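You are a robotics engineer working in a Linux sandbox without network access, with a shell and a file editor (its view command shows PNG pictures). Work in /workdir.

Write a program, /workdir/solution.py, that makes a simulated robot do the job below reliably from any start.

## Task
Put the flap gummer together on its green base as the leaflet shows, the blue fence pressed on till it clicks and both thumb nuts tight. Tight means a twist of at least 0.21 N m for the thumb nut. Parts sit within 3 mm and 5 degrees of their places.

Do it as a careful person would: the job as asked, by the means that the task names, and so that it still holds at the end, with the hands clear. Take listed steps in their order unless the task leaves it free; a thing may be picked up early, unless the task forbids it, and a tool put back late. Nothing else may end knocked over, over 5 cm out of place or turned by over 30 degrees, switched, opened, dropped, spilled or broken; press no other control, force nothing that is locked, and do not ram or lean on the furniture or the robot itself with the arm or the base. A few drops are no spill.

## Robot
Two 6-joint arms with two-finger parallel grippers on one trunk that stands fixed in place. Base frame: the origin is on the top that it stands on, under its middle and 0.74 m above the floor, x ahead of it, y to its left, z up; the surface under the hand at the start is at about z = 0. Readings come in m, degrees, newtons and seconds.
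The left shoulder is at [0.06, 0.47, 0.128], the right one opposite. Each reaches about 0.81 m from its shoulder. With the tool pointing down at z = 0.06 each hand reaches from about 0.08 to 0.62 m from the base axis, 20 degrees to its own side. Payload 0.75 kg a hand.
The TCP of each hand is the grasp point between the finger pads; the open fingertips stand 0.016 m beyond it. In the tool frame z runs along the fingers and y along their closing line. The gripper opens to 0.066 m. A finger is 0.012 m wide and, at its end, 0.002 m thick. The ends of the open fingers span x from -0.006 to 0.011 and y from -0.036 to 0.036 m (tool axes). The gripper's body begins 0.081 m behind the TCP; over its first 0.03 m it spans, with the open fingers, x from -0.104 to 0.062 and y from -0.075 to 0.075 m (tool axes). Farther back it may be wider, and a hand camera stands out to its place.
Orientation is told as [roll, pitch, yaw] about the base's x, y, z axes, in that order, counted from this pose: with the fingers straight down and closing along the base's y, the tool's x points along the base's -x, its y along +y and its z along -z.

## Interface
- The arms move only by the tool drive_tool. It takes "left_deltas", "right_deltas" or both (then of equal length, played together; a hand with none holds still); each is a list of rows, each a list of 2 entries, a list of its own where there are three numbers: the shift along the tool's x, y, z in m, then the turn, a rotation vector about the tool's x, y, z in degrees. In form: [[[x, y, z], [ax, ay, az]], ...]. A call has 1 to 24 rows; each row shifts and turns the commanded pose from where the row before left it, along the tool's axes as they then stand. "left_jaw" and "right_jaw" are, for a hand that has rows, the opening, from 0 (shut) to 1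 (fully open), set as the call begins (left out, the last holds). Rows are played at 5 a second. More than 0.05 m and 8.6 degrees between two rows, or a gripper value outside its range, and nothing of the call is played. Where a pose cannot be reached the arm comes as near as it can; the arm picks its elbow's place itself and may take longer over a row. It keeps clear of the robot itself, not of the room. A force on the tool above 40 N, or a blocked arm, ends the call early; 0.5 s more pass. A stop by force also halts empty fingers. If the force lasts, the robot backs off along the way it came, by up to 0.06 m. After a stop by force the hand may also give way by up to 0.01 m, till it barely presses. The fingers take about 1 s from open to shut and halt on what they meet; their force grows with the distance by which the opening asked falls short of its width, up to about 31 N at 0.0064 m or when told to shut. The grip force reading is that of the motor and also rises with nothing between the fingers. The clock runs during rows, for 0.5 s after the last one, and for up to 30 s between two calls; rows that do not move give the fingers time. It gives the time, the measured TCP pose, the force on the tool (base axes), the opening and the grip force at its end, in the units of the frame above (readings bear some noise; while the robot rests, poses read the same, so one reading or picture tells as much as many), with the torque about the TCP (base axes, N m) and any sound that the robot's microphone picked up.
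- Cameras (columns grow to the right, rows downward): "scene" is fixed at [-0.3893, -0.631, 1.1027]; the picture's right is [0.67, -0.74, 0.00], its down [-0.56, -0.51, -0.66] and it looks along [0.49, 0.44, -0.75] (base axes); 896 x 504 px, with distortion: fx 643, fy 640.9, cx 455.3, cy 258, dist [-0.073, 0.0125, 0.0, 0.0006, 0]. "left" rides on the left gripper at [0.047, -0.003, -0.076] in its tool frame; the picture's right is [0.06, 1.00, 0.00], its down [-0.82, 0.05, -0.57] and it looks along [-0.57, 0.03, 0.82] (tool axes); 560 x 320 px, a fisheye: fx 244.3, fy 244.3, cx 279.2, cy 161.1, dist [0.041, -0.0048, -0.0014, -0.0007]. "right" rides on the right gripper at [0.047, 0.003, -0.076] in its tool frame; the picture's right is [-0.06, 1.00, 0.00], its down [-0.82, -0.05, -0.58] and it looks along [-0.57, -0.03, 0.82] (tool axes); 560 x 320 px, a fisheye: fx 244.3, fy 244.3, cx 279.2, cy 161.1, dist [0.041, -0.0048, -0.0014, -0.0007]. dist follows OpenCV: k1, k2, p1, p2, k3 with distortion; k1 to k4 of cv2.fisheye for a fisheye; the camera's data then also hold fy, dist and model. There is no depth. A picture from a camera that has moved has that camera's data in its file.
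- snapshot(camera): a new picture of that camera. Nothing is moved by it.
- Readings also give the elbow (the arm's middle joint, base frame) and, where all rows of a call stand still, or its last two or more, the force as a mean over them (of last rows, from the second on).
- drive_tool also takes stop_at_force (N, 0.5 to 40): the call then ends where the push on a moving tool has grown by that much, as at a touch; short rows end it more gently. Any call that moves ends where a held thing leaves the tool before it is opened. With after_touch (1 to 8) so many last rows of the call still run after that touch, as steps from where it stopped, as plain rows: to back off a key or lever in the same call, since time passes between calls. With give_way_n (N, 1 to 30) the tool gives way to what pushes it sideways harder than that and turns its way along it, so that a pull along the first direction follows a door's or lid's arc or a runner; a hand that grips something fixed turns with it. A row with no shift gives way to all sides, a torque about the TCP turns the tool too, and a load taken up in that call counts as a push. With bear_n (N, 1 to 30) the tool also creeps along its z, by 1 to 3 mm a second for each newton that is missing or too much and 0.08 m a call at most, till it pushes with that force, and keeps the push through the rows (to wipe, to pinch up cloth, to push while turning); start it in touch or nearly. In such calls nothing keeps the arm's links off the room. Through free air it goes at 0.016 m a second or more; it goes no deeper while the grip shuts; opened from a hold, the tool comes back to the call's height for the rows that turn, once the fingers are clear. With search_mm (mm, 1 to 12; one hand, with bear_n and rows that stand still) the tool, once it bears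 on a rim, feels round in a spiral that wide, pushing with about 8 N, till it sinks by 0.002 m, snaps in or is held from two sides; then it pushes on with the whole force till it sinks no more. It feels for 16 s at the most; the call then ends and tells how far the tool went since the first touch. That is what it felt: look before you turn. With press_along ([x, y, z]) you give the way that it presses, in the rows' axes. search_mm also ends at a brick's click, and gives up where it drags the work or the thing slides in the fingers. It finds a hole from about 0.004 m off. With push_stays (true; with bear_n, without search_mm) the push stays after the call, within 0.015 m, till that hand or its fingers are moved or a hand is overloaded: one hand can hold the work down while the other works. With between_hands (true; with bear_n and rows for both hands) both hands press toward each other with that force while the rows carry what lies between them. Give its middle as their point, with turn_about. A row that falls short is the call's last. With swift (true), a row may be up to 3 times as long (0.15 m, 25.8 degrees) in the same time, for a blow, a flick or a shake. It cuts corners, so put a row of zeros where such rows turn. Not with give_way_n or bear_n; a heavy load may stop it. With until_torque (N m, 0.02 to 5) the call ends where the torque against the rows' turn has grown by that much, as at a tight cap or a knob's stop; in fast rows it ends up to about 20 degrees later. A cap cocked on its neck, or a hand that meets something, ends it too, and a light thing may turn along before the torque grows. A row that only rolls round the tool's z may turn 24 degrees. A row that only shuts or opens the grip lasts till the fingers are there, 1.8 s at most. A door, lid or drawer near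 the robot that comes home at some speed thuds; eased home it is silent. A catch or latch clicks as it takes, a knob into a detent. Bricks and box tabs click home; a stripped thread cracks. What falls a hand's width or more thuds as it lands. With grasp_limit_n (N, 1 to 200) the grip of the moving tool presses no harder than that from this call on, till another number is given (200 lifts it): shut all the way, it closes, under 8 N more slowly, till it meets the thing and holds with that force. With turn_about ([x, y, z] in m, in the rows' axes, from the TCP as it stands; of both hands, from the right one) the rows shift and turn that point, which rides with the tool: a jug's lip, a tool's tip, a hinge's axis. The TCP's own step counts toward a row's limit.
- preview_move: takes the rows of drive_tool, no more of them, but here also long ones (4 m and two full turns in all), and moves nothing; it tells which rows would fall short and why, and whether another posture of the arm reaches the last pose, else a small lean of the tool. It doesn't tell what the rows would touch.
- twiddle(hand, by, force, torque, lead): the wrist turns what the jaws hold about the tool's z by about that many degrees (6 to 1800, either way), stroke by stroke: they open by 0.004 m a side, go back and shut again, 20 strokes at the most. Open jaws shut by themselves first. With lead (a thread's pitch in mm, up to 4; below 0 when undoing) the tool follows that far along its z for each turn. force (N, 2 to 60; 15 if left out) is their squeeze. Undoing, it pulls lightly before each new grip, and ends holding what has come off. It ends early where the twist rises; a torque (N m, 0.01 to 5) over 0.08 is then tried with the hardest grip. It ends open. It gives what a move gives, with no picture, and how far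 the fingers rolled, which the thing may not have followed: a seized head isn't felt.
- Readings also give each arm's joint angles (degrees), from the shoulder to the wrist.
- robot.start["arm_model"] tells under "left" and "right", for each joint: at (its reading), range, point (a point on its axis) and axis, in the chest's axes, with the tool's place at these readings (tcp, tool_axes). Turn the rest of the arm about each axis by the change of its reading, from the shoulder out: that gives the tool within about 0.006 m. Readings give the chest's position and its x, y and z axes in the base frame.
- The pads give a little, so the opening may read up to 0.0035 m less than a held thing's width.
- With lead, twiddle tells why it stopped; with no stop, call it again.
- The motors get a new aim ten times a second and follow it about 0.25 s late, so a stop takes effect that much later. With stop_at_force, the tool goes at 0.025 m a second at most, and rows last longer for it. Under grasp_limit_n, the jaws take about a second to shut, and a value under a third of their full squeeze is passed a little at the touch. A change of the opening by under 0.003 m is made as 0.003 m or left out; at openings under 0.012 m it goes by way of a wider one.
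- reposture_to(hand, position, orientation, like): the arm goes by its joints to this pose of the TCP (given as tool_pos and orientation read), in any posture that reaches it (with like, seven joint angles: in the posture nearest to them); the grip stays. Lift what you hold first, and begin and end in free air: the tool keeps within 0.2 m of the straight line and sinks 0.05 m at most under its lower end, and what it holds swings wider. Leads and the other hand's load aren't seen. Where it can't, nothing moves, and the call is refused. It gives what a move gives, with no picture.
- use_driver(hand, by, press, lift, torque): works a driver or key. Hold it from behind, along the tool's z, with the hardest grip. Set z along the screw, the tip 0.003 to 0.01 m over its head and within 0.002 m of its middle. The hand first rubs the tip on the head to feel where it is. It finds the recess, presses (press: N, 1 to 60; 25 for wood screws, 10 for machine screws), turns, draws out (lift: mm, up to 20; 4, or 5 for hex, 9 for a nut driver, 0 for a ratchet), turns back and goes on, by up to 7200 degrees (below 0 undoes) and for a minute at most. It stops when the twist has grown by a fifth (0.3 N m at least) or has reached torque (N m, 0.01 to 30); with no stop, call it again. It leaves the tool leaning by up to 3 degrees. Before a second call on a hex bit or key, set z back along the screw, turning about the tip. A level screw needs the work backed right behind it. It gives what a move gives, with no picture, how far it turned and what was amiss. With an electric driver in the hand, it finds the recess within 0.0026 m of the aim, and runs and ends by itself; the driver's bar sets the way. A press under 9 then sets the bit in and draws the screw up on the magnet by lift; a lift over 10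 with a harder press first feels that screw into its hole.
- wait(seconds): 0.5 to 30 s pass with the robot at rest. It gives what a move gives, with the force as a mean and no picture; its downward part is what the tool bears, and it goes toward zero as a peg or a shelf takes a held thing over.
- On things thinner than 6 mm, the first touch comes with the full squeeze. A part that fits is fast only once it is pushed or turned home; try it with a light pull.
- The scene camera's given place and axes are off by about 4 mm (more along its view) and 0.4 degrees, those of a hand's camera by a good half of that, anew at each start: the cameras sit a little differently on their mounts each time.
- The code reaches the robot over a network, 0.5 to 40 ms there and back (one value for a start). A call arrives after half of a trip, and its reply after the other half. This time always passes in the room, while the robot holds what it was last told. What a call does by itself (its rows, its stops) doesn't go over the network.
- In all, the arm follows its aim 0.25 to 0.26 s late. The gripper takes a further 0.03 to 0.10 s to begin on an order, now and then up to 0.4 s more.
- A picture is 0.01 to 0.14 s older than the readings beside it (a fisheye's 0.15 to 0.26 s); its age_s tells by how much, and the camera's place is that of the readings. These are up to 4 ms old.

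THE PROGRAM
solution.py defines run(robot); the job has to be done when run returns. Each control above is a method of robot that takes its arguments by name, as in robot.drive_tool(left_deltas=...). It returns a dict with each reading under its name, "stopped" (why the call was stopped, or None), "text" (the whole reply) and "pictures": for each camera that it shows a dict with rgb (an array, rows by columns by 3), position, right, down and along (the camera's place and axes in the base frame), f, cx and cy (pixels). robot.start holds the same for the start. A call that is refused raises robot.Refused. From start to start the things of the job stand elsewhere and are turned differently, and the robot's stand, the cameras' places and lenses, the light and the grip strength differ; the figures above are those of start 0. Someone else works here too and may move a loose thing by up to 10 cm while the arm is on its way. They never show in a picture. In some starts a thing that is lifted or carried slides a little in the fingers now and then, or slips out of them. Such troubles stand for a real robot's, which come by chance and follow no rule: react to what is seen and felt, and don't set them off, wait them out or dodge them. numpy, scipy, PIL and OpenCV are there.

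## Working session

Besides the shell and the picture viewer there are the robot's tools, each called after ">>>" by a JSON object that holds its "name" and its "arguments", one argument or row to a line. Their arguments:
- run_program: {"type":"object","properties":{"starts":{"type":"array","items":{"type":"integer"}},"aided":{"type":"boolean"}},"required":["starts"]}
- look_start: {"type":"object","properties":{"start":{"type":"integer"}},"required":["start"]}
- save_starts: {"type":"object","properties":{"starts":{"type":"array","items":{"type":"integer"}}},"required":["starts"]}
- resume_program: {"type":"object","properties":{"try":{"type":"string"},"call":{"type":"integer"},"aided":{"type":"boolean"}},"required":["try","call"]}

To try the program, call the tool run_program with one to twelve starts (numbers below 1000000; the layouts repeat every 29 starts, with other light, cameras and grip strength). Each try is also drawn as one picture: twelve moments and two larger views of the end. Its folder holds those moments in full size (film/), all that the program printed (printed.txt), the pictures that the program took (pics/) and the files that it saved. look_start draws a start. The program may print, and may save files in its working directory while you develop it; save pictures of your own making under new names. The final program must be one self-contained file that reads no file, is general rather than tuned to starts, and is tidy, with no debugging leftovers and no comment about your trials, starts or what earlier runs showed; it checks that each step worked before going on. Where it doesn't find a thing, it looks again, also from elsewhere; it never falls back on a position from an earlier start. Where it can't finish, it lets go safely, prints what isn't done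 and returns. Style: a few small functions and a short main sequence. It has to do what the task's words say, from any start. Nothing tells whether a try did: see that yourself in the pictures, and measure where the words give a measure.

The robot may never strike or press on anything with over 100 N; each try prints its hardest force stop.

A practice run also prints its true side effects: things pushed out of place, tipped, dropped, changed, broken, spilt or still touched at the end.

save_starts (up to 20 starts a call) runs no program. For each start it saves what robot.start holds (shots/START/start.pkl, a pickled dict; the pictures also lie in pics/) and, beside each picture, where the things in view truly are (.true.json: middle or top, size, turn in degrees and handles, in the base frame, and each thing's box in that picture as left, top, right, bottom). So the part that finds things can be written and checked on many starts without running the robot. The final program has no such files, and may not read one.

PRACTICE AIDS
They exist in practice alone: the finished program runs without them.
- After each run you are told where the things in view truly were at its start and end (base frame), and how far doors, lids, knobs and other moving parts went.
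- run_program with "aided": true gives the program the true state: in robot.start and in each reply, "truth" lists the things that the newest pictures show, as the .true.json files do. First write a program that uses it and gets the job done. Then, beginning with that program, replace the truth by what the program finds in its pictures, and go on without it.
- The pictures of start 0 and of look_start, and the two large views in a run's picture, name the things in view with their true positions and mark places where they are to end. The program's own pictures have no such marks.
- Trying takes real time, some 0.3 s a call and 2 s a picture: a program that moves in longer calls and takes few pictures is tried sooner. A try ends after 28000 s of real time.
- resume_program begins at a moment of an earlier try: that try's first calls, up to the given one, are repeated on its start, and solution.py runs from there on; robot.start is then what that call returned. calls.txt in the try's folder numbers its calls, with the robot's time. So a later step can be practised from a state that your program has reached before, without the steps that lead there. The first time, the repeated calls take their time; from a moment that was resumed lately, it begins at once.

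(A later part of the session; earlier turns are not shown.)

```bash
cd /workdir && ls && wc -l src/*.py && cat build.sh && cat src/a_geometry.py src/b_parts.py
```

```text
alltruth.pkl
build.sh
cal0.pkl
cal0.py
cal1.py
cal8.pkl
det.pkl
dev.py
diag.py
ed.py
found.pkl
geo0.pkl
geo0.py
heldshow.py
heldtest.py
ins.py
jl.py
lag.py
lag2.py
leadfit.py
leadrows.pkl
lib0.py
mont.py
nutfit.py
nutfit2.py
nutfit3.py
nutlog.py
o1
o1.txt
o2
o2.txt
pics
reg.py
resume.py
runs
seg.sh
shots
show.py
simplan.out
simplan.py
slips.py
solution.py
spy.py
src
src_old1
src_old2
src_old3
src_old4
src_old5
src_old6
src_old7
start0
state.py
t.py
t1.py
t2.py
t3.py
t4.py
t5.py
t6.py
tl.py
v
waytest.py
waytest2.py
why.py
x0.py
x1.py
x2.py
x3.py
x4.py
x5.py
x6.py
x7.py
xnut.py
  179 src/a_geometry.py
  143 src/b_parts.py
  320 src/c_vision.py
  281 src/d_arm.py
   61 src/e_room.py
  244 src/f_bench.py
  152 src/g_plan.py
  373 src/h_handling.py
 1753 total
#!/bin/sh
cd /workdir
if [ "$1" = final ]; then cat src/*.py | grep -v '# dev$' > solution.py; else cat src/*.py spy.py "$@" > solution.py; fi
python -c "import ast;ast.parse(open('/workdir/solution.py').read())"
from contextlib import suppress
from functools import cached_property

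import cv2
import numpy as np
from scipy.optimize import least_squares
from scipy.sparse.csgraph import dijkstra
from scipy.spatial.transform import Rotation

MM = 1e-3
DEG = np.pi / 180
UP = np.array([0.0, 0.0, 1.0])
DOWN = np.diag([-1.0, 1.0, -1.0, 1.0])
inv = np.linalg.inv
norm = np.linalg.norm


class Trouble(Exception):
    """Something did not go as it should."""


# ---------------------------------------------------------------- poses

def pose(shift=(0, 0, 0), turn=(0, 0, 0)):
    """A 4 x 4 pose from a shift and a rotation vector."""
    T = np.eye(4)
    T[:3, :3] = cv2.Rodrigues(np.array(turn, float))[0]
    T[:3, 3] = shift
    return T


def flat(x=0.0, y=0.0, z=0.0, yaw=0.0):
    return pose((x, y, z), (0, 0, yaw))


def tilted(roll=0.0, lean=0.0):
    return pose(turn=(roll * DEG, lean * DEG, 0))


def raised(T, height):
    return flat(z=height) @ T


def step(d):
    return pose(d[:3], d[3:])


def vector(T):
    """Shift and rotation vector of a pose, as six numbers."""
    return np.concatenate([T[..., :3, 3], Rotation.from_matrix(T[..., :3, :3]).as_rotvec()], -1)


def apply(T, points):
    return points @ T[:3, :3].T + T[:3, 3]


def unit(v):
    return v / np.maximum(norm(v, axis=-1, keepdims=True), 1e-12)


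def heading(T):
    return np.arctan2(T[1, 0], T[0, 0])


def alike(A, B, shift, turn):
    """Whether two poses agree, as seen from above, to so many mm and degrees."""
    return norm(A[:2, 3] - B[:2, 3]) < shift * MM and np.cos(heading(A) - heading(B)) > np.cos(turn * DEG)


# ---------------------------------------------------------------- shapes

def box(x0, x1, y0, y1, z0, z1, colour):
    ring = np.array([[x0, y0], [x1, y0], [x1, y1], [x0, y1]], float)
    return np.c_[ring, [z0] * 4], np.c_[ring, [z1] * 4], colour


def slab(length, width, z0, z1, colour):
    return box(-length / 2, length / 2, -width / 2, width / 2, z0, z1, colour)


def rod(x, y, z0, z1, r, colour, r1=None):
    """An upright cylinder or cone."""
    a = np.linspace(0, 2 * np.pi, 24 if r > 6 else 16, endpoint=False)
    ring = np.c_[np.cos(a), np.sin(a)] * (1 + 3.3 / len(a) ** 2)
    return np.c_[ring * r + [x, y], a * 0 + z0], np.c_[ring * (r1 or r) + [x, y], a * 0 + z1], colour


def drum(x0, x1, r, colour):
    """A cylinder that lies along x."""
    low, high, _ = rod(0, 0, x0, x1, r, colour)
    return low[:, [2, 0, 1]], high[:, [2, 0, 1]], colour


def holes(x, z, r):
    """Two holes through a part of height z, at x and -x."""
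    return [rod(at, 0, -0.05, z + 0.05, r, 'hole') for at in {x, -x}]


class Shape:
    """Convex solids, each given in mm by two rings of corners and a colour. Unless faceted, only its outline shows."""

    def __init__(self, *solids, faceted=True):
        self.faceted = faceted
        normals, offsets, ends, sides, self.first, owner = [], [], [], [], [], []
        for index, (low, high, _) in enumerate(solids):
            low, high = np.array(low) * MM, np.array(high) * MM
            n, k = len(low), len(owner)
            i = np.arange(n)
            j = np.roll(i, -1)
            caps = [np.cross(r - r[0], r[j] - r[0]).sum(0) for r in (low, high)]
            facing = unit(np.vstack([np.cross(high[j] - low, high - low[j]), caps]))
            middles = np.vstack([(low + high + low[j] + high[j]) / 4, low.mean(0), high.mean(0)])
            facing *= np.sign(((middles - middles[-2:].mean(0)) * facing).sum(1))[:, None]
            normals.append(facing)
            offsets.append((middles * facing).sum(1))
            ends.append(np.stack([np.vstack([low, high, low]), np.vstack([low[j], high[j], high])], 1))
            sides.append(k + np.c_[np.r_[i, i, i], np.r_[i * 0 + n, i * 0 + n + 1, np.roll(i, 1)]])
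            self.first.append(k)
            owner += [index] * (n + 2)
        self.normals, self.offsets = np.vstack(normals), np.concatenate(offsets)
        self.ends, self.sides, self.owner = np.vstack(ends), np.vstack(sides), np.array(owner)
        self.colours = [solid[2] for solid in solids]
        self.bores = np.array(self.colours) == 'hole'
        self.crease = self.normals[self.sides].prod(1).sum(1) < 0.8
        self.low, self.high = self.ends.min((0, 1)), self.ends.max((0, 1))
        corners = [np.vstack(solid[:2]) * MM for solid in solids if solid[2] != 'hole']
        self.boxes = np.array([[c.min(0), c.max(0)] for c in corners])

    def cast(self, eye, rays, pierced):
        """Distance along each ray to the shape (inf for a miss), and the face that it meets. Pierced, its holes are open."""
        depth, face = np.full(len(rays), np.inf), np.zeros(len(rays), int)
        rays = np.where(abs(rays) < 1e-9, 1e-9, rays)
        bounds = (np.array([self.low, self.high]) - eye)[:, None] / rays
        near = np.flatnonzero(bounds.min(0).max(1) < bounds.max(0).min(1))
        slope = (rays[near] @ self.normals.T).astype(np.float32) + np.float32(1e-12)
        t = (self.offsets - self.normals @ eye).astype(np.float32) / slope
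        entering = np.where(slope < 0, t, -np.inf)
        enter = np.maximum.reduceat(entering, self.first, axis=1)
        leave = np.minimum.reduceat(np.where(slope > 0, t, np.inf), self.first, axis=1)
        enter[(enter > leave) | (enter < 0)] = np.inf
        first = enter.argmin(1)[:, None]
        out = np.take_along_axis(leave, first, 1)
        wall = np.where((enter < out) & (leave > out), out, np.inf).min(1)
        depth[near] = np.where(self.bores[first[:, 0]] & pierced, wall, enter.min(1))
        face[near] = np.where(self.owner == first, entering, -np.inf).argmax(1)
        return depth, face

    def outline(self, eye):
        """Numbers of the edges that can show from this eye: creases and silhouettes."""
        front = (self.normals @ eye > self.offsets)[self.sides]
        bore = self.bores[self.owner[self.sides[:, 0]]]
        return np.flatnonzero((self.crease & (front.any(1) | bore)) | ((front[:, 0] != front[:, 1]) & ~bore))

    @cached_property
    def dots(self):
        """Points that fill the shape's boxes."""
        grids = [np.meshgrid(*(np.linspace(a, b, int((b - a) / 0.02) + 2) for a, b in zip(*ends))) for ends in self.boxes]
        return np.vstack([np.stack(grid, -1).reshape(-1, 3) for grid in grids])


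class Thing:
    """A shape at a place, to be given a berth of pad."""

    def __init__(self, shape, T, pad=0.0):
        self.shape, self.pose, self.pad = shape, T, pad


def clearance(balls, radii, things, most=0.04):
    """The least gap between each set of balls and some things."""
    points, radii = balls.reshape(-1, 3).astype(np.float32), np.broadcast_to(radii, balls.shape[:-1]).ravel()
    gap = np.full(len(points), most)
    for thing in things:
        shape, local = thing.shape, apply(inv(thing.pose).astype(np.float32), points)
        x, y, z = np.maximum(np.float32(shape.low) - local, local - np.float32(shape.high)).T
        near = np.flatnonzero(np.maximum(np.maximum(x, y), z) < radii + thing.pad + gap)
        out = np.maximum(shape.boxes[:, 0] - local[near, None], local[near, None] - shape.boxes[:, 1])
        distance = (norm(np.maximum(out, 0), axis=-1) + np.minimum(out.max(-1), 0)).min(1)
        gap[near] = np.minimum(gap[near], distance - radii[near] - thing.pad)
    return gap.reshape(balls.shape[:-1]).min(-1)


# ---------------------------------------------------------------- the kit

# Red, green and blue against the table; how far an edge can be relied on; how much hue and brightness vary.
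COLOURS = {
    'table': (1.0, 1.0, 1.0, 1.0, 0.02, 0.5), 'hole': (0.22, 0.21, 0.21, 0.9, 0.1, 1.0),
    'green': (0.34, 0.46, 0.48, 1.0, 0.045, 0.6), 'white': (1.12, 1.15, 1.24, 0.8, 0.022, 0.35),
    'black': (0.32, 0.34, 0.39, 1.0, 0.05, 0.7), 'blue': (0.4, 0.58, 1.0, 1.0, 0.12, 0.9),
    'brass': (0.95, 0.77, 0.33, 1.0, 0.11, 0.9), 'red': (0.88, 0.37, 0.36, 1.0, 0.08, 0.7),
    'brown': (0.75, 0.55, 0.41, 1.0, 0.04, 0.5), 'grey': (0.7, 0.76, 0.89, 0.9, 0.028, 0.45),
    'alloy': (1.13, 1.19, 1.35, 0.5, 0.028, 0.45), 'steel': (0.9, 0.93, 1.0, 0.2, 0.1, 1.0),
    'wood': (1.0, 0.82, 0.68, 0.9, 0.04, 0.5), 'finger': (0.24, 0.24, 0.27, 0.99, 0.1, 1.0),
}
SHADED_TABLE = (0.82, 0.82, 0.82, 1.0)
BOTH = (1, -1)
LEANS = (0, *(s * lean for lean in (6, 13, 20, 27, 34, 41, 48, 54) for s in BOTH))


def finger_shape(width):
    solids = []
    for s in BOTH:
        y = s * (width / 2 / MM + np.array([0, 0.8, 4.2, 26.9, 6.1, 24.2]))
        solids.append(([(8.3, y[0], 16), (8.3, y[1], 16), (-1.6, y[1], 16), (-1.6, y[0], 16)],
                       [(20.7, y[2], -45), (20.7, y[3], -45), (-19, y[3], -45), (-19, y[2], -45)], 'finger'))
        low, high, _ = drum(y[4], y[5], 9.75, 'finger')
        solids.append((*(ring[:, [1, 0, 2]] + [18.2, 0, -51.2] for ring in (low, high)), 'finger'))
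        solids.append(box(-21, 22, y[2] + s, y[5], -80, -45, 'finger'))
    return Shape(*solids, faceted=False)


def pin(x, y, z0, z1):
    return rod(x, y, z0, z1 - 2, 4, 'steel'), rod(x, y, z1 - 2, z1, 4, 'steel', 2.5)


def base_shape():
    solids = [slab(174.7, 198.4, 0, 12, 'green')]
    for s in BOTH:
        solids += [box(-12, 12, s * 98, s * 122, 0, 8, 'green'), box(-11.5, 11.5, s * 51.3, s * 54.3, 12, 16.5, 'green'),
                   *pin(19, s * 72, 12, 129), *pin(-19, s * 72, 12, 100)]
        for t in BOTH:
            solids += [rod(t * 60, s * 40, 12, 52, 7.8, 'green'), *pin(t * 60, s * 40, 52, 61),
                       box(t * 27.5, t * 30.5, s * 22, s * 40, 12, 16.5, 'green')]
    return Shape(*solids)


def pan_shape():
    corners = [(s * x, t * y) for s, t in ((1, 1), (-1, 1), (-1, -1), (1, -1))
               for x, y in ((50, 21.5), (48.7, 24.7), (45.5, 26))[::s * t]]
    return Shape((np.c_[corners, [0] * 12], np.c_[corners, [22] * 12], 'brass'), faceted=False)


def block_shape():
    cheeks = [box(s * 4.3, s * 28, -9, 9, 27.5, 36.5, 'white') for s in BOTH]
    for _, top, _ in cheeks:
        top[[0, 3], 0] *= 1.55
    return Shape(slab(56, 18, 0, 27.5, 'white'), *cheeks, *holes(19, 36.5, 4.6))


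def roller_shape(colour, radius, *more):
    axles = [drum(s * a, s * b, r, 'steel') for s in BOTH for a, b, r in ((40, 83, 4), (58.4, 61.6, 6.6))]
    return Shape(drum(-40, 40, radius, colour), *axles, *more, faceted=False)


def grip_pose(x, depth, across, roll, lean, yaw, off_axis=3):
    """The tool's pose on a part, with the fingertips reaching down to a height; in mm and degrees."""
    height = depth + 6 * np.cos(lean * DEG) + 5 * abs(np.sin(lean * DEG)) + 31 * abs(np.sin(roll * DEG))
    return (flat(x * MM, 0, height * MM, across * DEG) @ tilted(roll) @ tilted(lean=lean) @ flat(yaw=yaw * DEG)
            @ DOWN @ pose((-off_axis * MM, 0, -10 * MM)))


class Kind:
    """A kind of part, in mm. Its frame has x along it and lies in its underside; a roller's lies on its axis.

    face: length, width and height of what shows from above. holes: their distance from the middle.
    depth: how low the fingertips go. along: where they may, the best place first.
    ends: place, depth and width of grips along its length. symmetry: in how many turns it looks the same.
    mark: the core of what tells one end from the other.
    """

    def __init__(self, name, count, shape, face, depth=0, along=(0,), ends=(), holes=None, symmetry=2, mark=None):
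        self.name, self.count, self.shape, self.holes, self.symmetry, self.mark = name, count, shape, holes, symmetry, mark
        self.face, self.colour, self.rise = np.array(face) * MM, shape.colours[0], max(-shape.boxes[0, 0, 2], 0)
        self.rolls, width = self.rise > 0, 2 * shape.boxes[0, 1, 1] / MM
        rolls = (0, -13, 13, -26, 26, -39, 39) if self.rolls else (0,)
        self.turns = np.array([tilted(roll) @ flat(yaw=2 * np.pi * k / symmetry) for roll in rolls for k in range(symmetry)])
        self.turn_merit = -(np.repeat(rolls, symmetry) / 20) ** 2
        places = [(x, depth, 0, 0, width) for x in along] + [(x, low, 90, 0, span) for x, low, span in ends]
        places += [(x, 0.5, 0, roll, width) for x in along for roll in (-7.5, -4, 4, 7.5) if face[0] > 120]
        x, depth, across, roll, width, lean, yaw = np.array([(*at, lean, yaw) for at in places for lean in LEANS for yaw in (0, 180)]).T
        self.grips = np.array([grip_pose(*row, 3 if symmetry < 3 else 1) for row in zip(x, depth, across, roll, lean, yaw)])
        self.widths = width * MM
        self.merit = -np.where(across, 2 + abs(x) / 5, (abs(x - along[0]) / 15) ** 1.5) - (lean / 13) ** 2 - abs(roll)
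        self.seating = np.flatnonzero((across == 0) & (roll == 0) & (abs(x) < 35) & (abs(lean) <= (30 if symmetry < 3 else 0)))


WIDE = (0, -15, 15, -30, 30, -45, 45, -58, 58)
BASE = Kind('base', 1, base_shape(), (175, 198, 12))
POSTS = Shape(*(box(-24, 24, s * 66, s * 78, 0, 129, 'steel') for s in BOTH))
REST = Kind('roller rest', 1, Shape(slab(164, 120, 0, 6, 'wood'), *(box(s * 67, s * 77, -60, 60, 6, 34, 'wood') for s in BOTH)),
            (164, 120, 6))
PAN = Kind('paste pan', 1, pan_shape(), (100, 52, 14), 13, (0, -12, 12, -24, 24, -36, 36), [(49, 7, 2), (-49, 7, 2)])
BLOCK = Kind('bearing block', 4, block_shape(), (56, 18, 36.5), 25, (16, 11), [(0, 17, 56)], 19)
GUMMER = Kind('gumming roller', 1, roller_shape('brass', 18, drum(87, 100, 21, 'black')), (80, 36, 22), -3.5,
              (5, -8, 18, -20, 30), symmetry=1, mark=Shape(drum(92, 95, 13, 'black')))
RUBBER = Kind('rubber roller', 1, roller_shape('red', 18), (80, 36, 22), -7, WIDE[:5])
FEED = Kind('feed board', 1, Shape(slab(140, 48, 0, 10, 'brown'), *holes(40, 10, 4.5), *(rod(58, s * 13, 10, 20, 3, 'steel') for s in BOTH)),
            (140, 48, 10), 2, WIDE, holes=40, symmetry=1, mark=Shape(*(rod(58, s * 13, 13, 17, 1, 'steel') for s in BOTH)))
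DELIVERY = Kind('delivery board', 1, Shape(slab(140, 48, 0, 10, 'grey'), *holes(40, 10, 4.5)), (140, 48, 10), 2, WIDE, holes=40)
FENCE = Kind('paper fence', 1, Shape(slab(44, 14, 0, 16, 'blue'), *holes(13, 16, 3.4)), (44, 14, 16), 4, (0,), [(0, 4, 44)], 13)
CAP = Kind('bearing cap', 2, Shape(slab(56, 18, 0, 16, 'black'), *holes(19, 16, 4.6)), (56, 18, 16), 3.5, (14, 7), [(0, 3.5, 56)], 19)
BAR = Kind('tie bar', 1, Shape(slab(176, 24, 0, 10, 'alloy'), *holes(72, 10, 4.5)), (176, 24, 10), 2, WIDE, holes=72)
NUT = Kind('thumb nut', 2, Shape(rod(0, 0, 3.6, 15, 15.15, 'brass'), rod(0, 0, 0, 3.6, 8, 'brass'), *holes(0, 15, 4.15), faceted=False),
           (27, 27, 15), 3.5, holes=0, symmetry=12)
KINDS = (GUMMER, RUBBER, PAN, FEED, DELIVERY, BAR, BLOCK, CAP, FENCE, NUT, REST)


class Seat:
    """A part's place on the base, in mm and degrees.

    entry: how far above it the part first meets its guides. stop: where it stops by itself.
    aside: how far it is drawn along y as it goes down, to pass a roller's collar.
    """

    def __init__(self, kind, x, y, z, yaw, entry, stop=0, aside=0):
        self.kind, self.pose, self.entry, self.stop = kind, flat(x * MM, y * MM, z * MM, yaw * DEG), entry * MM, stop * MM
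        self.aim = flat(0, aside * MM, self.stop)
        self.hover = max(self.entry + 0.025, (0.145 if kind.rolls else 0.09) - z * MM)


LEAFLET = (
    Seat(PAN, 0, 0, 12, 90, 5),
    *(Seat(BLOCK, 0, s * 72, 12, 0, 117) for s in BOTH),
    Seat(GUMMER, 0, 0, 43.5, -90, 12),
    Seat(FEED, -60, 0, 52, 90, 9),
    Seat(DELIVERY, 60, 0, 52, 90, 9),
    Seat(FENCE, -60, 58, 62, 0, 10, 3),
    *(Seat(BLOCK, 0, s * 72, 48.5, 0, 80.5, aside=s * 3) for s in BOTH),
    Seat(RUBBER, 0, 0, 80, 90, 12),
    *(Seat(CAP, 0, s * 72, 85, 0, 44) for s in BOTH),
    Seat(BAR, 19, 0, 101, 90, 28),
    *(Seat(NUT, 19, s * 72, 111, 0, 18, 7) for s in BOTH),
)
```

```bash
cd /workdir && cat src/c_vision.py
```

```text
# ---------------------------------------------------------------- pictures

class View:
    """A picture, scaled so that the table reads (1, 1, 1), with its camera and what hides parts of it."""

    def __init__(self, picture, camera, hiding=()):
        self.pose, self.hiding = camera, list(hiding)
        self.focal = np.array([picture['f'], picture['fy']])
        self.centre = np.array([picture['cx'], picture['cy']])
        self.dist, self.fisheye = np.array(picture['dist'], float), picture['model'] == 'fisheye'
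        self.rgb, self.range = picture['rgb'], 0.6 if self.fisheye else 3.0
        self.size = np.array(self.rgb.shape[1::-1])
        self.image = self.rgb.astype(np.float32) / self.table_colour()
        self.slopes = {}

    def lens(self, square):
        k = self.dist if self.fisheye else np.r_[self.dist[[0, 1, 4]], 0]
        return 1 + square * (k[0] + square * (k[1] + square * (k[2] + square * k[3])))

    def project(self, points):
        """Pixels of points in the room."""
        X = (points - self.pose[:3, 3]) @ self.pose[:3, :3]
        r = np.hypot(X[..., 0], X[..., 1]) + 1e-9
        off_axis = np.minimum(np.arctan2(r, X[..., 2]), 1.5 if self.fisheye else 1.0)
        a = off_axis if self.fisheye else np.tan(off_axis)
        return X[..., :2] * (a * self.lens(a * a) / r)[..., None] * self.focal + self.centre

    def rays(self, pixels):
        m = (pixels - self.centre) / self.focal
        a = r = norm(m, axis=-1) + 1e-9
        for _ in range(4):
            a = r / self.lens(np.minimum(a * a, 2.2))
        a = a if self.fisheye else np.arctan(a)
        return np.concatenate([m * (np.sin(a) / r)[..., None], np.cos(a)[..., None]], -1) @ self.pose[:3, :3].T

    def ground(self, pixels, z=0.0):
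        """Where the rays of these pixels meet the level z."""
        rays, eye = self.rays(pixels), self.pose[:3, 3]
        return eye + rays * ((z - eye[2]) / np.minimum(rays[..., 2], -0.02))[..., None]

    def inside(self, pixels, margin=3):
        within = ((pixels >= margin) & (pixels < self.size - 1 - margin)).all(-1)
        return within & (norm(pixels - self.centre, axis=-1) < 276 - margin) if self.fisheye else within

    def grid(self, gap):
        return np.stack(np.meshgrid(*(np.arange(0, n, gap) for n in self.size)), -1)

    def table_colour(self):
        spots = self.ground(self.grid(4))
        rgb = self.rgb[::4, ::4].astype(np.float32) + 1
        tint = rgb[..., 2] / rgb[..., 0]
        likely = (abs(spots[..., 0] - 0.27) < 0.33) & (abs(spots[..., 1]) < 0.7) & (tint > 0.62) & (tint < 1.0)
        likely &= rgb[..., 1] > 0.62 * np.percentile(rgb[..., 1], 92)
        return np.median(rgb[likely] if likely.sum() > 50 else rgb.reshape(-1, 3), axis=0)

    @cached_property
    def clear(self):
        """Which pixels show the room, and not the fingers or the lens's rim."""
        pixels = self.grid(4).astype(float) + 1.5
        hidden = self.trace(self.rays(pixels).reshape(-1, 3), self.hiding)[1].reshape(pixels.shape[:2]) >= 0
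        hidden = cv2.dilate((hidden | ~self.inside(pixels, 0)).astype(np.uint8), np.ones((3, 3)))
        return cv2.resize(1 - hidden, tuple(self.size), interpolation=cv2.INTER_NEAREST).astype(np.float32)

    def slope(self, blur):
        """Colour gradients along the columns and rows, scaled to the height of a step."""
        if blur not in self.slopes:
            soft = cv2.GaussianBlur(self.image, (0, 0), blur) * np.hypot(blur, 1.3) * 2.5 / 8
            self.slopes[blur] = np.stack([cv2.Sobel(soft, -1, 1, 0), cv2.Sobel(soft, -1, 0, 1)], 2)
        return self.slopes[blur]

    def trace(self, rays, bodies):
        """For each ray: the distance to the nearest body, that body's number, its colour and its normal."""
        depth, which = np.full(len(rays), np.inf), np.full(len(rays), -1)
        colour, normal = np.tile(SHADED_TABLE, (len(rays), 1)), np.tile(UP, (len(rays), 1))
        for index, (shape, T) in enumerate(bodies):
            d, face = shape.cast(apply(inv(T), self.pose[:3, 3]), rays @ T[:3, :3], T[2, 3] > 0.02)
            hit = d < depth
            depth[hit], which[hit] = d[hit], index
            colour[hit] = np.array([COLOURS[name][:4] for name in shape.colours])[shape.owner[face[hit]]]
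            normal[hit] = shape.normals[face[hit]] @ T[:3, :3].T if shape.faceted else UP
        colour[:, :3] *= 0.68 + 0.32 * normal[:, 2:]
        return depth, which, colour, normal


class Edges:
    """Points along the visible edges of some bodies, with the step in colour to expect across each."""

    def __init__(self, view, bodies, around=(), gap=2.5, most=900):
        eye = view.pose[:3, 3]
        ends = np.vstack([apply(T, shape.ends[shape.outline(apply(inv(T), eye))]) for shape, T in bodies])
        tips = view.project(ends)
        length = np.minimum(norm(tips[:, 1] - tips[:, 0], axis=1), 500)
        total = np.r_[0, np.cumsum(length)]
        marks = np.arange(gap / 2, total[-1], max(gap, total[-1] / most / 3))
        i = np.searchsorted(total, marks) - 1
        along = ends[i, 1] - ends[i, 0]
        points = ends[i, 0] + along * ((marks - total[i]) / length[i])[:, None]
        keep = view.inside(view.project(points))
        points, along = points[keep], along[keep]
        pixels = view.project(points)
        across = unit(view.project(points + 1e-3 * along) - pixels)[:, ::-1] * [1, -1]
        rays = view.rays(pixels + np.array([0, -1, 1])[:, None, None] * across).reshape(-1, 3)
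        depth, which, colour, normal = (a.reshape(3, len(points), *a.shape[1:])
                                        for a in view.trace(rays, [*bodies, *around]))
        distance = norm(points - eye, axis=1)
        ours = (which >= 0) & (which < len(bodies))
        keep = (depth[0] > distance - 1.2 * MM) & ours[1:].any(0) & (ours | (depth > distance - 4 * MM)).all(0)
        change = colour[2, :, :3] - colour[1, :, :3]
        keep &= (norm(change, axis=1) > 0.12) | ((normal[1] * normal[2]).sum(1) < 0.7)
        for margin in (-3, 3):
            keep[keep] = view.trace(view.rays(pixels[keep] + margin * across[keep]), view.hiding)[1] < 0
        self.points, self.pixels, self.across = points[keep], pixels[keep], across[keep]
        change = change[keep]
        self.expected = unit(change - 0.7 * change.mean(1, keepdims=True))
        self.height = (change * self.expected).sum(1)
        self.sure = np.minimum(self.height / 0.18, 1) * colour[1:, keep, 3].min(0)
        shaded = self.points[:, 2] < min(ends[..., 2].min() + 2.5 * MM, 9 * MM)
        self.weight = np.where(shaded, 0.25, 1.0) * (self.sure + 0.2)

    def response(self, steps):
        """How well measured colour steps (edge by sample by 3) fit the expected ones."""
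        signed = (steps * self.expected[:, None]).sum(-1)
        return self.sure[:, None] * signed + (1 - self.sure[:, None]) * norm(steps, axis=-1)

    def motion(self, view, frame):
        """Pixel shifts of the points for each of the six small motions of a frame."""
        local = apply(inv(frame), self.points)
        moved = [view.project(apply(frame @ step(d), local)) for d in np.eye(6) * 1e-5]
        return (np.stack(moved, -1) - self.pixels[..., None]) / 1e-5

    def match(self, view, reach):
        """Distance across each edge to the step that fits best, and that step's height."""
        offsets = np.arange(-reach - 0.5, reach + 0.51, 0.5)
        where = (self.pixels[:, None] + offsets[:, None] * self.across[:, None]).astype(np.float32)
        slopes = view.slope(0.8)
        steps = sum(cv2.remap(slopes[:, :, k], where, None, cv2.INTER_CUBIC) * self.across[:, k, None, None]
                    for k in (0, 1))
        g = np.maximum(self.response(steps), 0)
        before, here, after = g[:, :-2], g[:, 1:-1], g[:, 2:]
        peaks = ((here >= before) & (here > after)) * here
        best = (np.sqrt(peaks) * np.exp(-0.8 * (offsets[1:-1] / reach) ** 2)).argmax(1)
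        fine = 0.25 * (before - after) / np.minimum(before - 2 * here + after, -1e-6)
        rows = np.arange(len(best))
        return offsets[1:-1][best] + np.clip(fine[rows, best], -0.3, 0.3), peaks[rows, best]


def spread(shift, turn):
    """The covariance of a pose that may be off by so many mm and degrees, about or along each axis."""
    return np.diag(np.r_[np.ones(3) * shift * MM, np.ones(3) * turn * DEG] ** 2)


def seen_from(T, doubt):
    """The covariance of a frame's pose, turned into that of a frame that rides on it at T."""
    slopes = vector(inv(T) @ np.array([step(d) for d in np.eye(6) * 1e-4]) @ T).T / 1e-4
    return slopes @ doubt @ slopes.T


class Fit:
    """A fitted pose with its information matrix, the edge points, and which and what share of them agree."""

    def __init__(self, T, information=np.zeros((6, 6)), points=np.zeros((1, 3)), agree=np.zeros(1, bool), weights=None):
        self.pose, self.information, self.points, self.agree = T, information, points, agree
        self.share, self.count = np.average(agree, weights=weights), agree.sum()


def search_edges(view, edges, frame, doubt):
    """The small motion of a frame that lays the edges best on the picture, by sampling ever more narrowly."""
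    random = np.random.default_rng(0)
    pick = np.sort(random.permutation(len(edges.points))[:260])
    motion, sure = edges.motion(view, frame)[pick], edges.sure[pick, None]
    height, across = edges.height[pick, None], edges.across[pick]
    mean, root = np.zeros(6), np.linalg.cholesky(doubt)
    for count in (1500, 700, 400, 300, 300):
        blur = np.clip(np.median(norm(motion @ root, axis=(1, 2))) / 4, 1, 4).round()
        tries = np.vstack([mean, mean + random.normal(size=(count, 6)) @ root.T])
        at = edges.pixels[pick, :, None] + motion @ tries.T
        u, v = (np.clip(at[:, k] + 0.5, 0, view.size[k] - 1).astype(int) for k in (0, 1))
        steps = np.einsum('ptkc,pk->ptc', view.slope(blur)[v, u], across.astype(np.float32))
        signed = np.einsum('ptc,pc->pt', steps, edges.expected[pick])
        response = sure * signed + (1 - sure) * norm(steps, axis=-1)
        weight = np.sqrt(height + 0.1) * edges.weight[pick, None]
        score = (weight * np.tanh(1.5 * response / (height + 0.15))).sum(0) / weight.sum()
        score -= 0.004 * (tries @ inv(doubt) * tries).sum(1)
        best = tries[np.argsort(-score)[:count // 40]]
        mean = best[:3].mean(0)
        root = np.linalg.cholesky(0.9 * np.cov(best.T) + 0.1 * root @ root.T)
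    return best[0]


def fit_pose(view, bodies, doubt, around=(), coarse=True):
    """Move bodies together till their edges lie on the picture. doubt: the covariance of the first one's pose."""
    first = frame = bodies[0][1]
    for reach in ((None, 3.5, 2.5, 2.0) if coarse else (3.5, 2.5, 2.0)):
        edges = Edges(view, [(shape, frame @ inv(first) @ T) for shape, T in bodies], around)
        if len(edges.points) < 12:
            return Fit(first)
        if reach is None:
            frame = frame @ step(search_edges(view, edges, frame, doubt))
            continue
        offset, height = edges.match(view, reach)
        slope = np.einsum('pk,pkm->pm', edges.across, edges.motion(view, frame))
        weight, change = np.clip((height - 0.02) / 0.14, 0, 1) * edges.weight, np.zeros(6)
        prior, gone = inv(doubt), vector(inv(first) @ frame)
        for _ in range(8):
            robust = weight / (1 + ((offset - slope @ change) / (0.22 * reach)) ** 2)
            information = slope.T @ (slope * robust[:, None])
            change = np.linalg.solve(information + prior, slope.T @ (robust * offset) - prior @ gone)
        frame = frame @ step(change)
        agree = (abs(offset - slope @ change) < 1.0) & (height > 0.025 + 0.2 * edges.height * edges.sure)
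        result = Fit(frame, information, edges.points, agree, edges.weight)
    return result


def likeness(image, name):
    """How well each pixel has a colour of the kit, from 0 to 1."""
    *colour, _, hue_range, light_range = COLOURS[name]
    total = image.sum(-1, keepdims=True) + 0.02
    hue = ((image / total - np.float32(colour) / sum(colour)) ** 2).sum(-1) / hue_range ** 2
    light = np.log(total[..., 0] / sum(colour)) ** 2 / light_range ** 2
    return 1 / (1 + (hue + light) ** 2)


def match_probes(probes, yaws, cell):
    """The best sum of probes (map, x, y, weight) about each cell of some maps, and the turn at which it comes."""
    pad = int(max(np.hypot(x, y) for _, x, y, _ in probes) / cell) + 2
    padded = {id(layer): np.pad(layer.astype(np.float32), pad) for layer, *_ in probes}
    h, w = probes[0][0].shape
    best, turn = np.zeros((2, h, w), np.float32)
    for yaw in yaws:
        score = np.zeros_like(best)
        for layer, x, y, weight in probes:
            j, i = (apply(flat(yaw=yaw), np.array([x, y, 0]))[:2] / cell).round().astype(int) + pad
            cv2.scaleAdd(padded[id(layer)][i:i + h, j:j + w], weight, score, score)
        turn[score > best], best = yaw, np.maximum(best, score)
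    return best, turn


def spot(view, kind, middle, reach, most=4, covers=()):
    """Likely poses, with scores, of a kind that lies within reach of a point: by its colour, outline and holes."""
    length, width, top = kind.face
    cell = 2.5 * MM if kind.holes is not None else width / 12
    steps = np.arange(-reach - length / 2, reach + length / 2, cell)
    cells = np.stack(np.meshgrid(middle[0] + steps, middle[1] + steps, top), -1)[:, :, 0].astype(np.float32)
    pixels = view.project(cells).astype(np.float32)
    clear = view.clear.copy()
    for shape, T in covers:
        cv2.fillConvexPoly(clear, cv2.convexHull(view.project(apply(T, shape.ends[:72, 0])).astype(np.int32)), 0)
    seen = cv2.remap(clear, pixels, None, cv2.INTER_NEAREST) * (norm(cells - view.pose[:3, 3], axis=-1) < view.range)
    x, y, w, h = cv2.boundingRect(seen.astype(np.uint8))
    if min(w, h) < 8:
        return []
    cells, pixels, seen = (a[y:y + h, x:x + w] for a in (cells, pixels, seen))
    image = cv2.remap(view.image, pixels, None, cv2.INTER_LINEAR)
    like = (likeness(image, kind.colour) - 0.5) * seen
    face, rim = cv2.blur(like, (int(0.4 * width / cell) * 2 + 1,) * 2), cv2.blur(like, (3, 3))
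    along, gap = np.linspace(-1, 1, int(length / width) + 1), 2.2 * cell
    probes = [(face, a * (length - width) / 2, 0, 1 / len(along)) for a in along]
    probes += [(rim, a * length * 0.4, s * (width / 2 + gap), -0.1) for a in (-1, 0, 1) for s in BOTH]
    probes += [(rim, s * (length / 2 + gap), t * width / 4, -0.1) for s in BOTH for t in BOTH]
    if kind.holes is not None:
        grey = image.mean(-1) + 0.03
        dots = 1 - grey / cv2.morphologyEx(grey, cv2.MORPH_CLOSE, cv2.getStructuringElement(cv2.MORPH_ELLIPSE, (7, 7)))
        dots = np.minimum(cv2.GaussianBlur(dots * seen, (0, 0), 1.0), 0.4)
        probes += [(dots, s * kind.holes * MM, 0, 0.6) for s in BOTH]
    yaws = np.linspace(-0.1, 0.1, 5) if kind is BASE else np.arange(0, np.pi, 3.5 * cell / length)
    best, turn = match_probes(probes, yaws, cell)
    peaks = (best >= cv2.dilate(best, np.ones((9, 9)))) & (best > 0.3) & (norm(cells[..., :2] - middle[:2], axis=-1) < reach)
    found = sorted(zip(best[peaks], turn[peaks], cells[peaks]), key=lambda peak: -peak[0])[:most]
    return [(score, flat(*at[:2], kind.rise, yaw)) for score, yaw, at in found]


def showing(view, pixels, shape, T, around, name):
    """The picture at those of some pixels where a shape would show the colour of this name."""
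    pixels = pixels[view.inside(pixels)]
    _, which, colour, _ = view.trace(view.rays(pixels), [(shape, T), *around, *view.hiding])
    shown = (which == 0) & (norm(unit(colour[:, :3]) - unit(np.array(COLOURS[name][:3])), axis=1) < 1e-3)
    u, v = pixels[shown].round().astype(int).T
    return view.image[v, u]


def colour_match(view, kind, T, around):
    """How well the picture has a part's colour where the part would show."""
    corners = view.project(apply(T, kind.shape.ends[:, 0]))
    pixels = np.stack(np.meshgrid(*np.linspace(corners.min(0), corners.max(0), 40).T), -1).reshape(-1, 2)
    like = likeness(showing(view, pixels, kind.shape, T, around, kind.colour), kind.colour)
    return like.sum() / max(len(like), 12)


def marked(view, kind, T, around):
    """How surely the black knob or the steel pins at one end of a part show where they should: from -1 to 1."""
    core = kind.mark.ends[:, 0]
    red, green, blue = showing(view, view.project(apply(T, core)), kind.shape, T, around, kind.mark.colours[0]).T
    there, needed = green < np.minimum(0.48, 1.2 * red), 0.55
    if kind is FEED:
        beside = np.vstack([core * [1, 1, 0] + [0, s * 8 * MM, kind.face[2]] for s in BOTH])
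        board = showing(view, view.project(apply(T, beside)), kind.shape, T, around, kind.colour)
        there, needed = blue > max(0.73, 1.13 * np.median(np.r_[0.6, board[:, 2] / (board[:, 0] + 1e-3)])) * red, 0.22
    return np.clip(5 * (there - needed).sum(), -len(there), len(there)) / (len(there) + 0.3 * len(core))


def fit_part(view, kind, T, around=(), slide=4, depth=3, tilt=1):
    """Fit a part that lies near the pose T, and tell how well it has its colours."""
    doubt = spread([slide, slide, 1], [min(tilt, 2), tilt, 3.5])
    ray = unit(apply(inv(T), view.pose[:3, 3]))
    doubt[:3, :3] += np.outer(ray, ray) * (depth * MM / ray[2]) ** 2
    fit = fit_pose(view, [(kind.shape, T)], doubt, around)
    fit.colour = colour_match(view, kind, fit.pose, around)
    return fit


def fit_either_way(view, kind, T, around, *doubts):
    """Fit a part, and turn it round if its ends differ and show the other way round."""
    fit = fit_part(view, kind, T, around, *doubts)
    if kind.mark and fit.share > 0.45:
        other = fit.pose @ flat(yaw=np.pi)
        if marked(view, kind, other, around) > marked(view, kind, fit.pose, around) + 0.3:
            say('   other way round') if doubts[0] != 4 else 0  # dev
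            return fit_part(view, kind, other, around, *doubts)
    return fit
```

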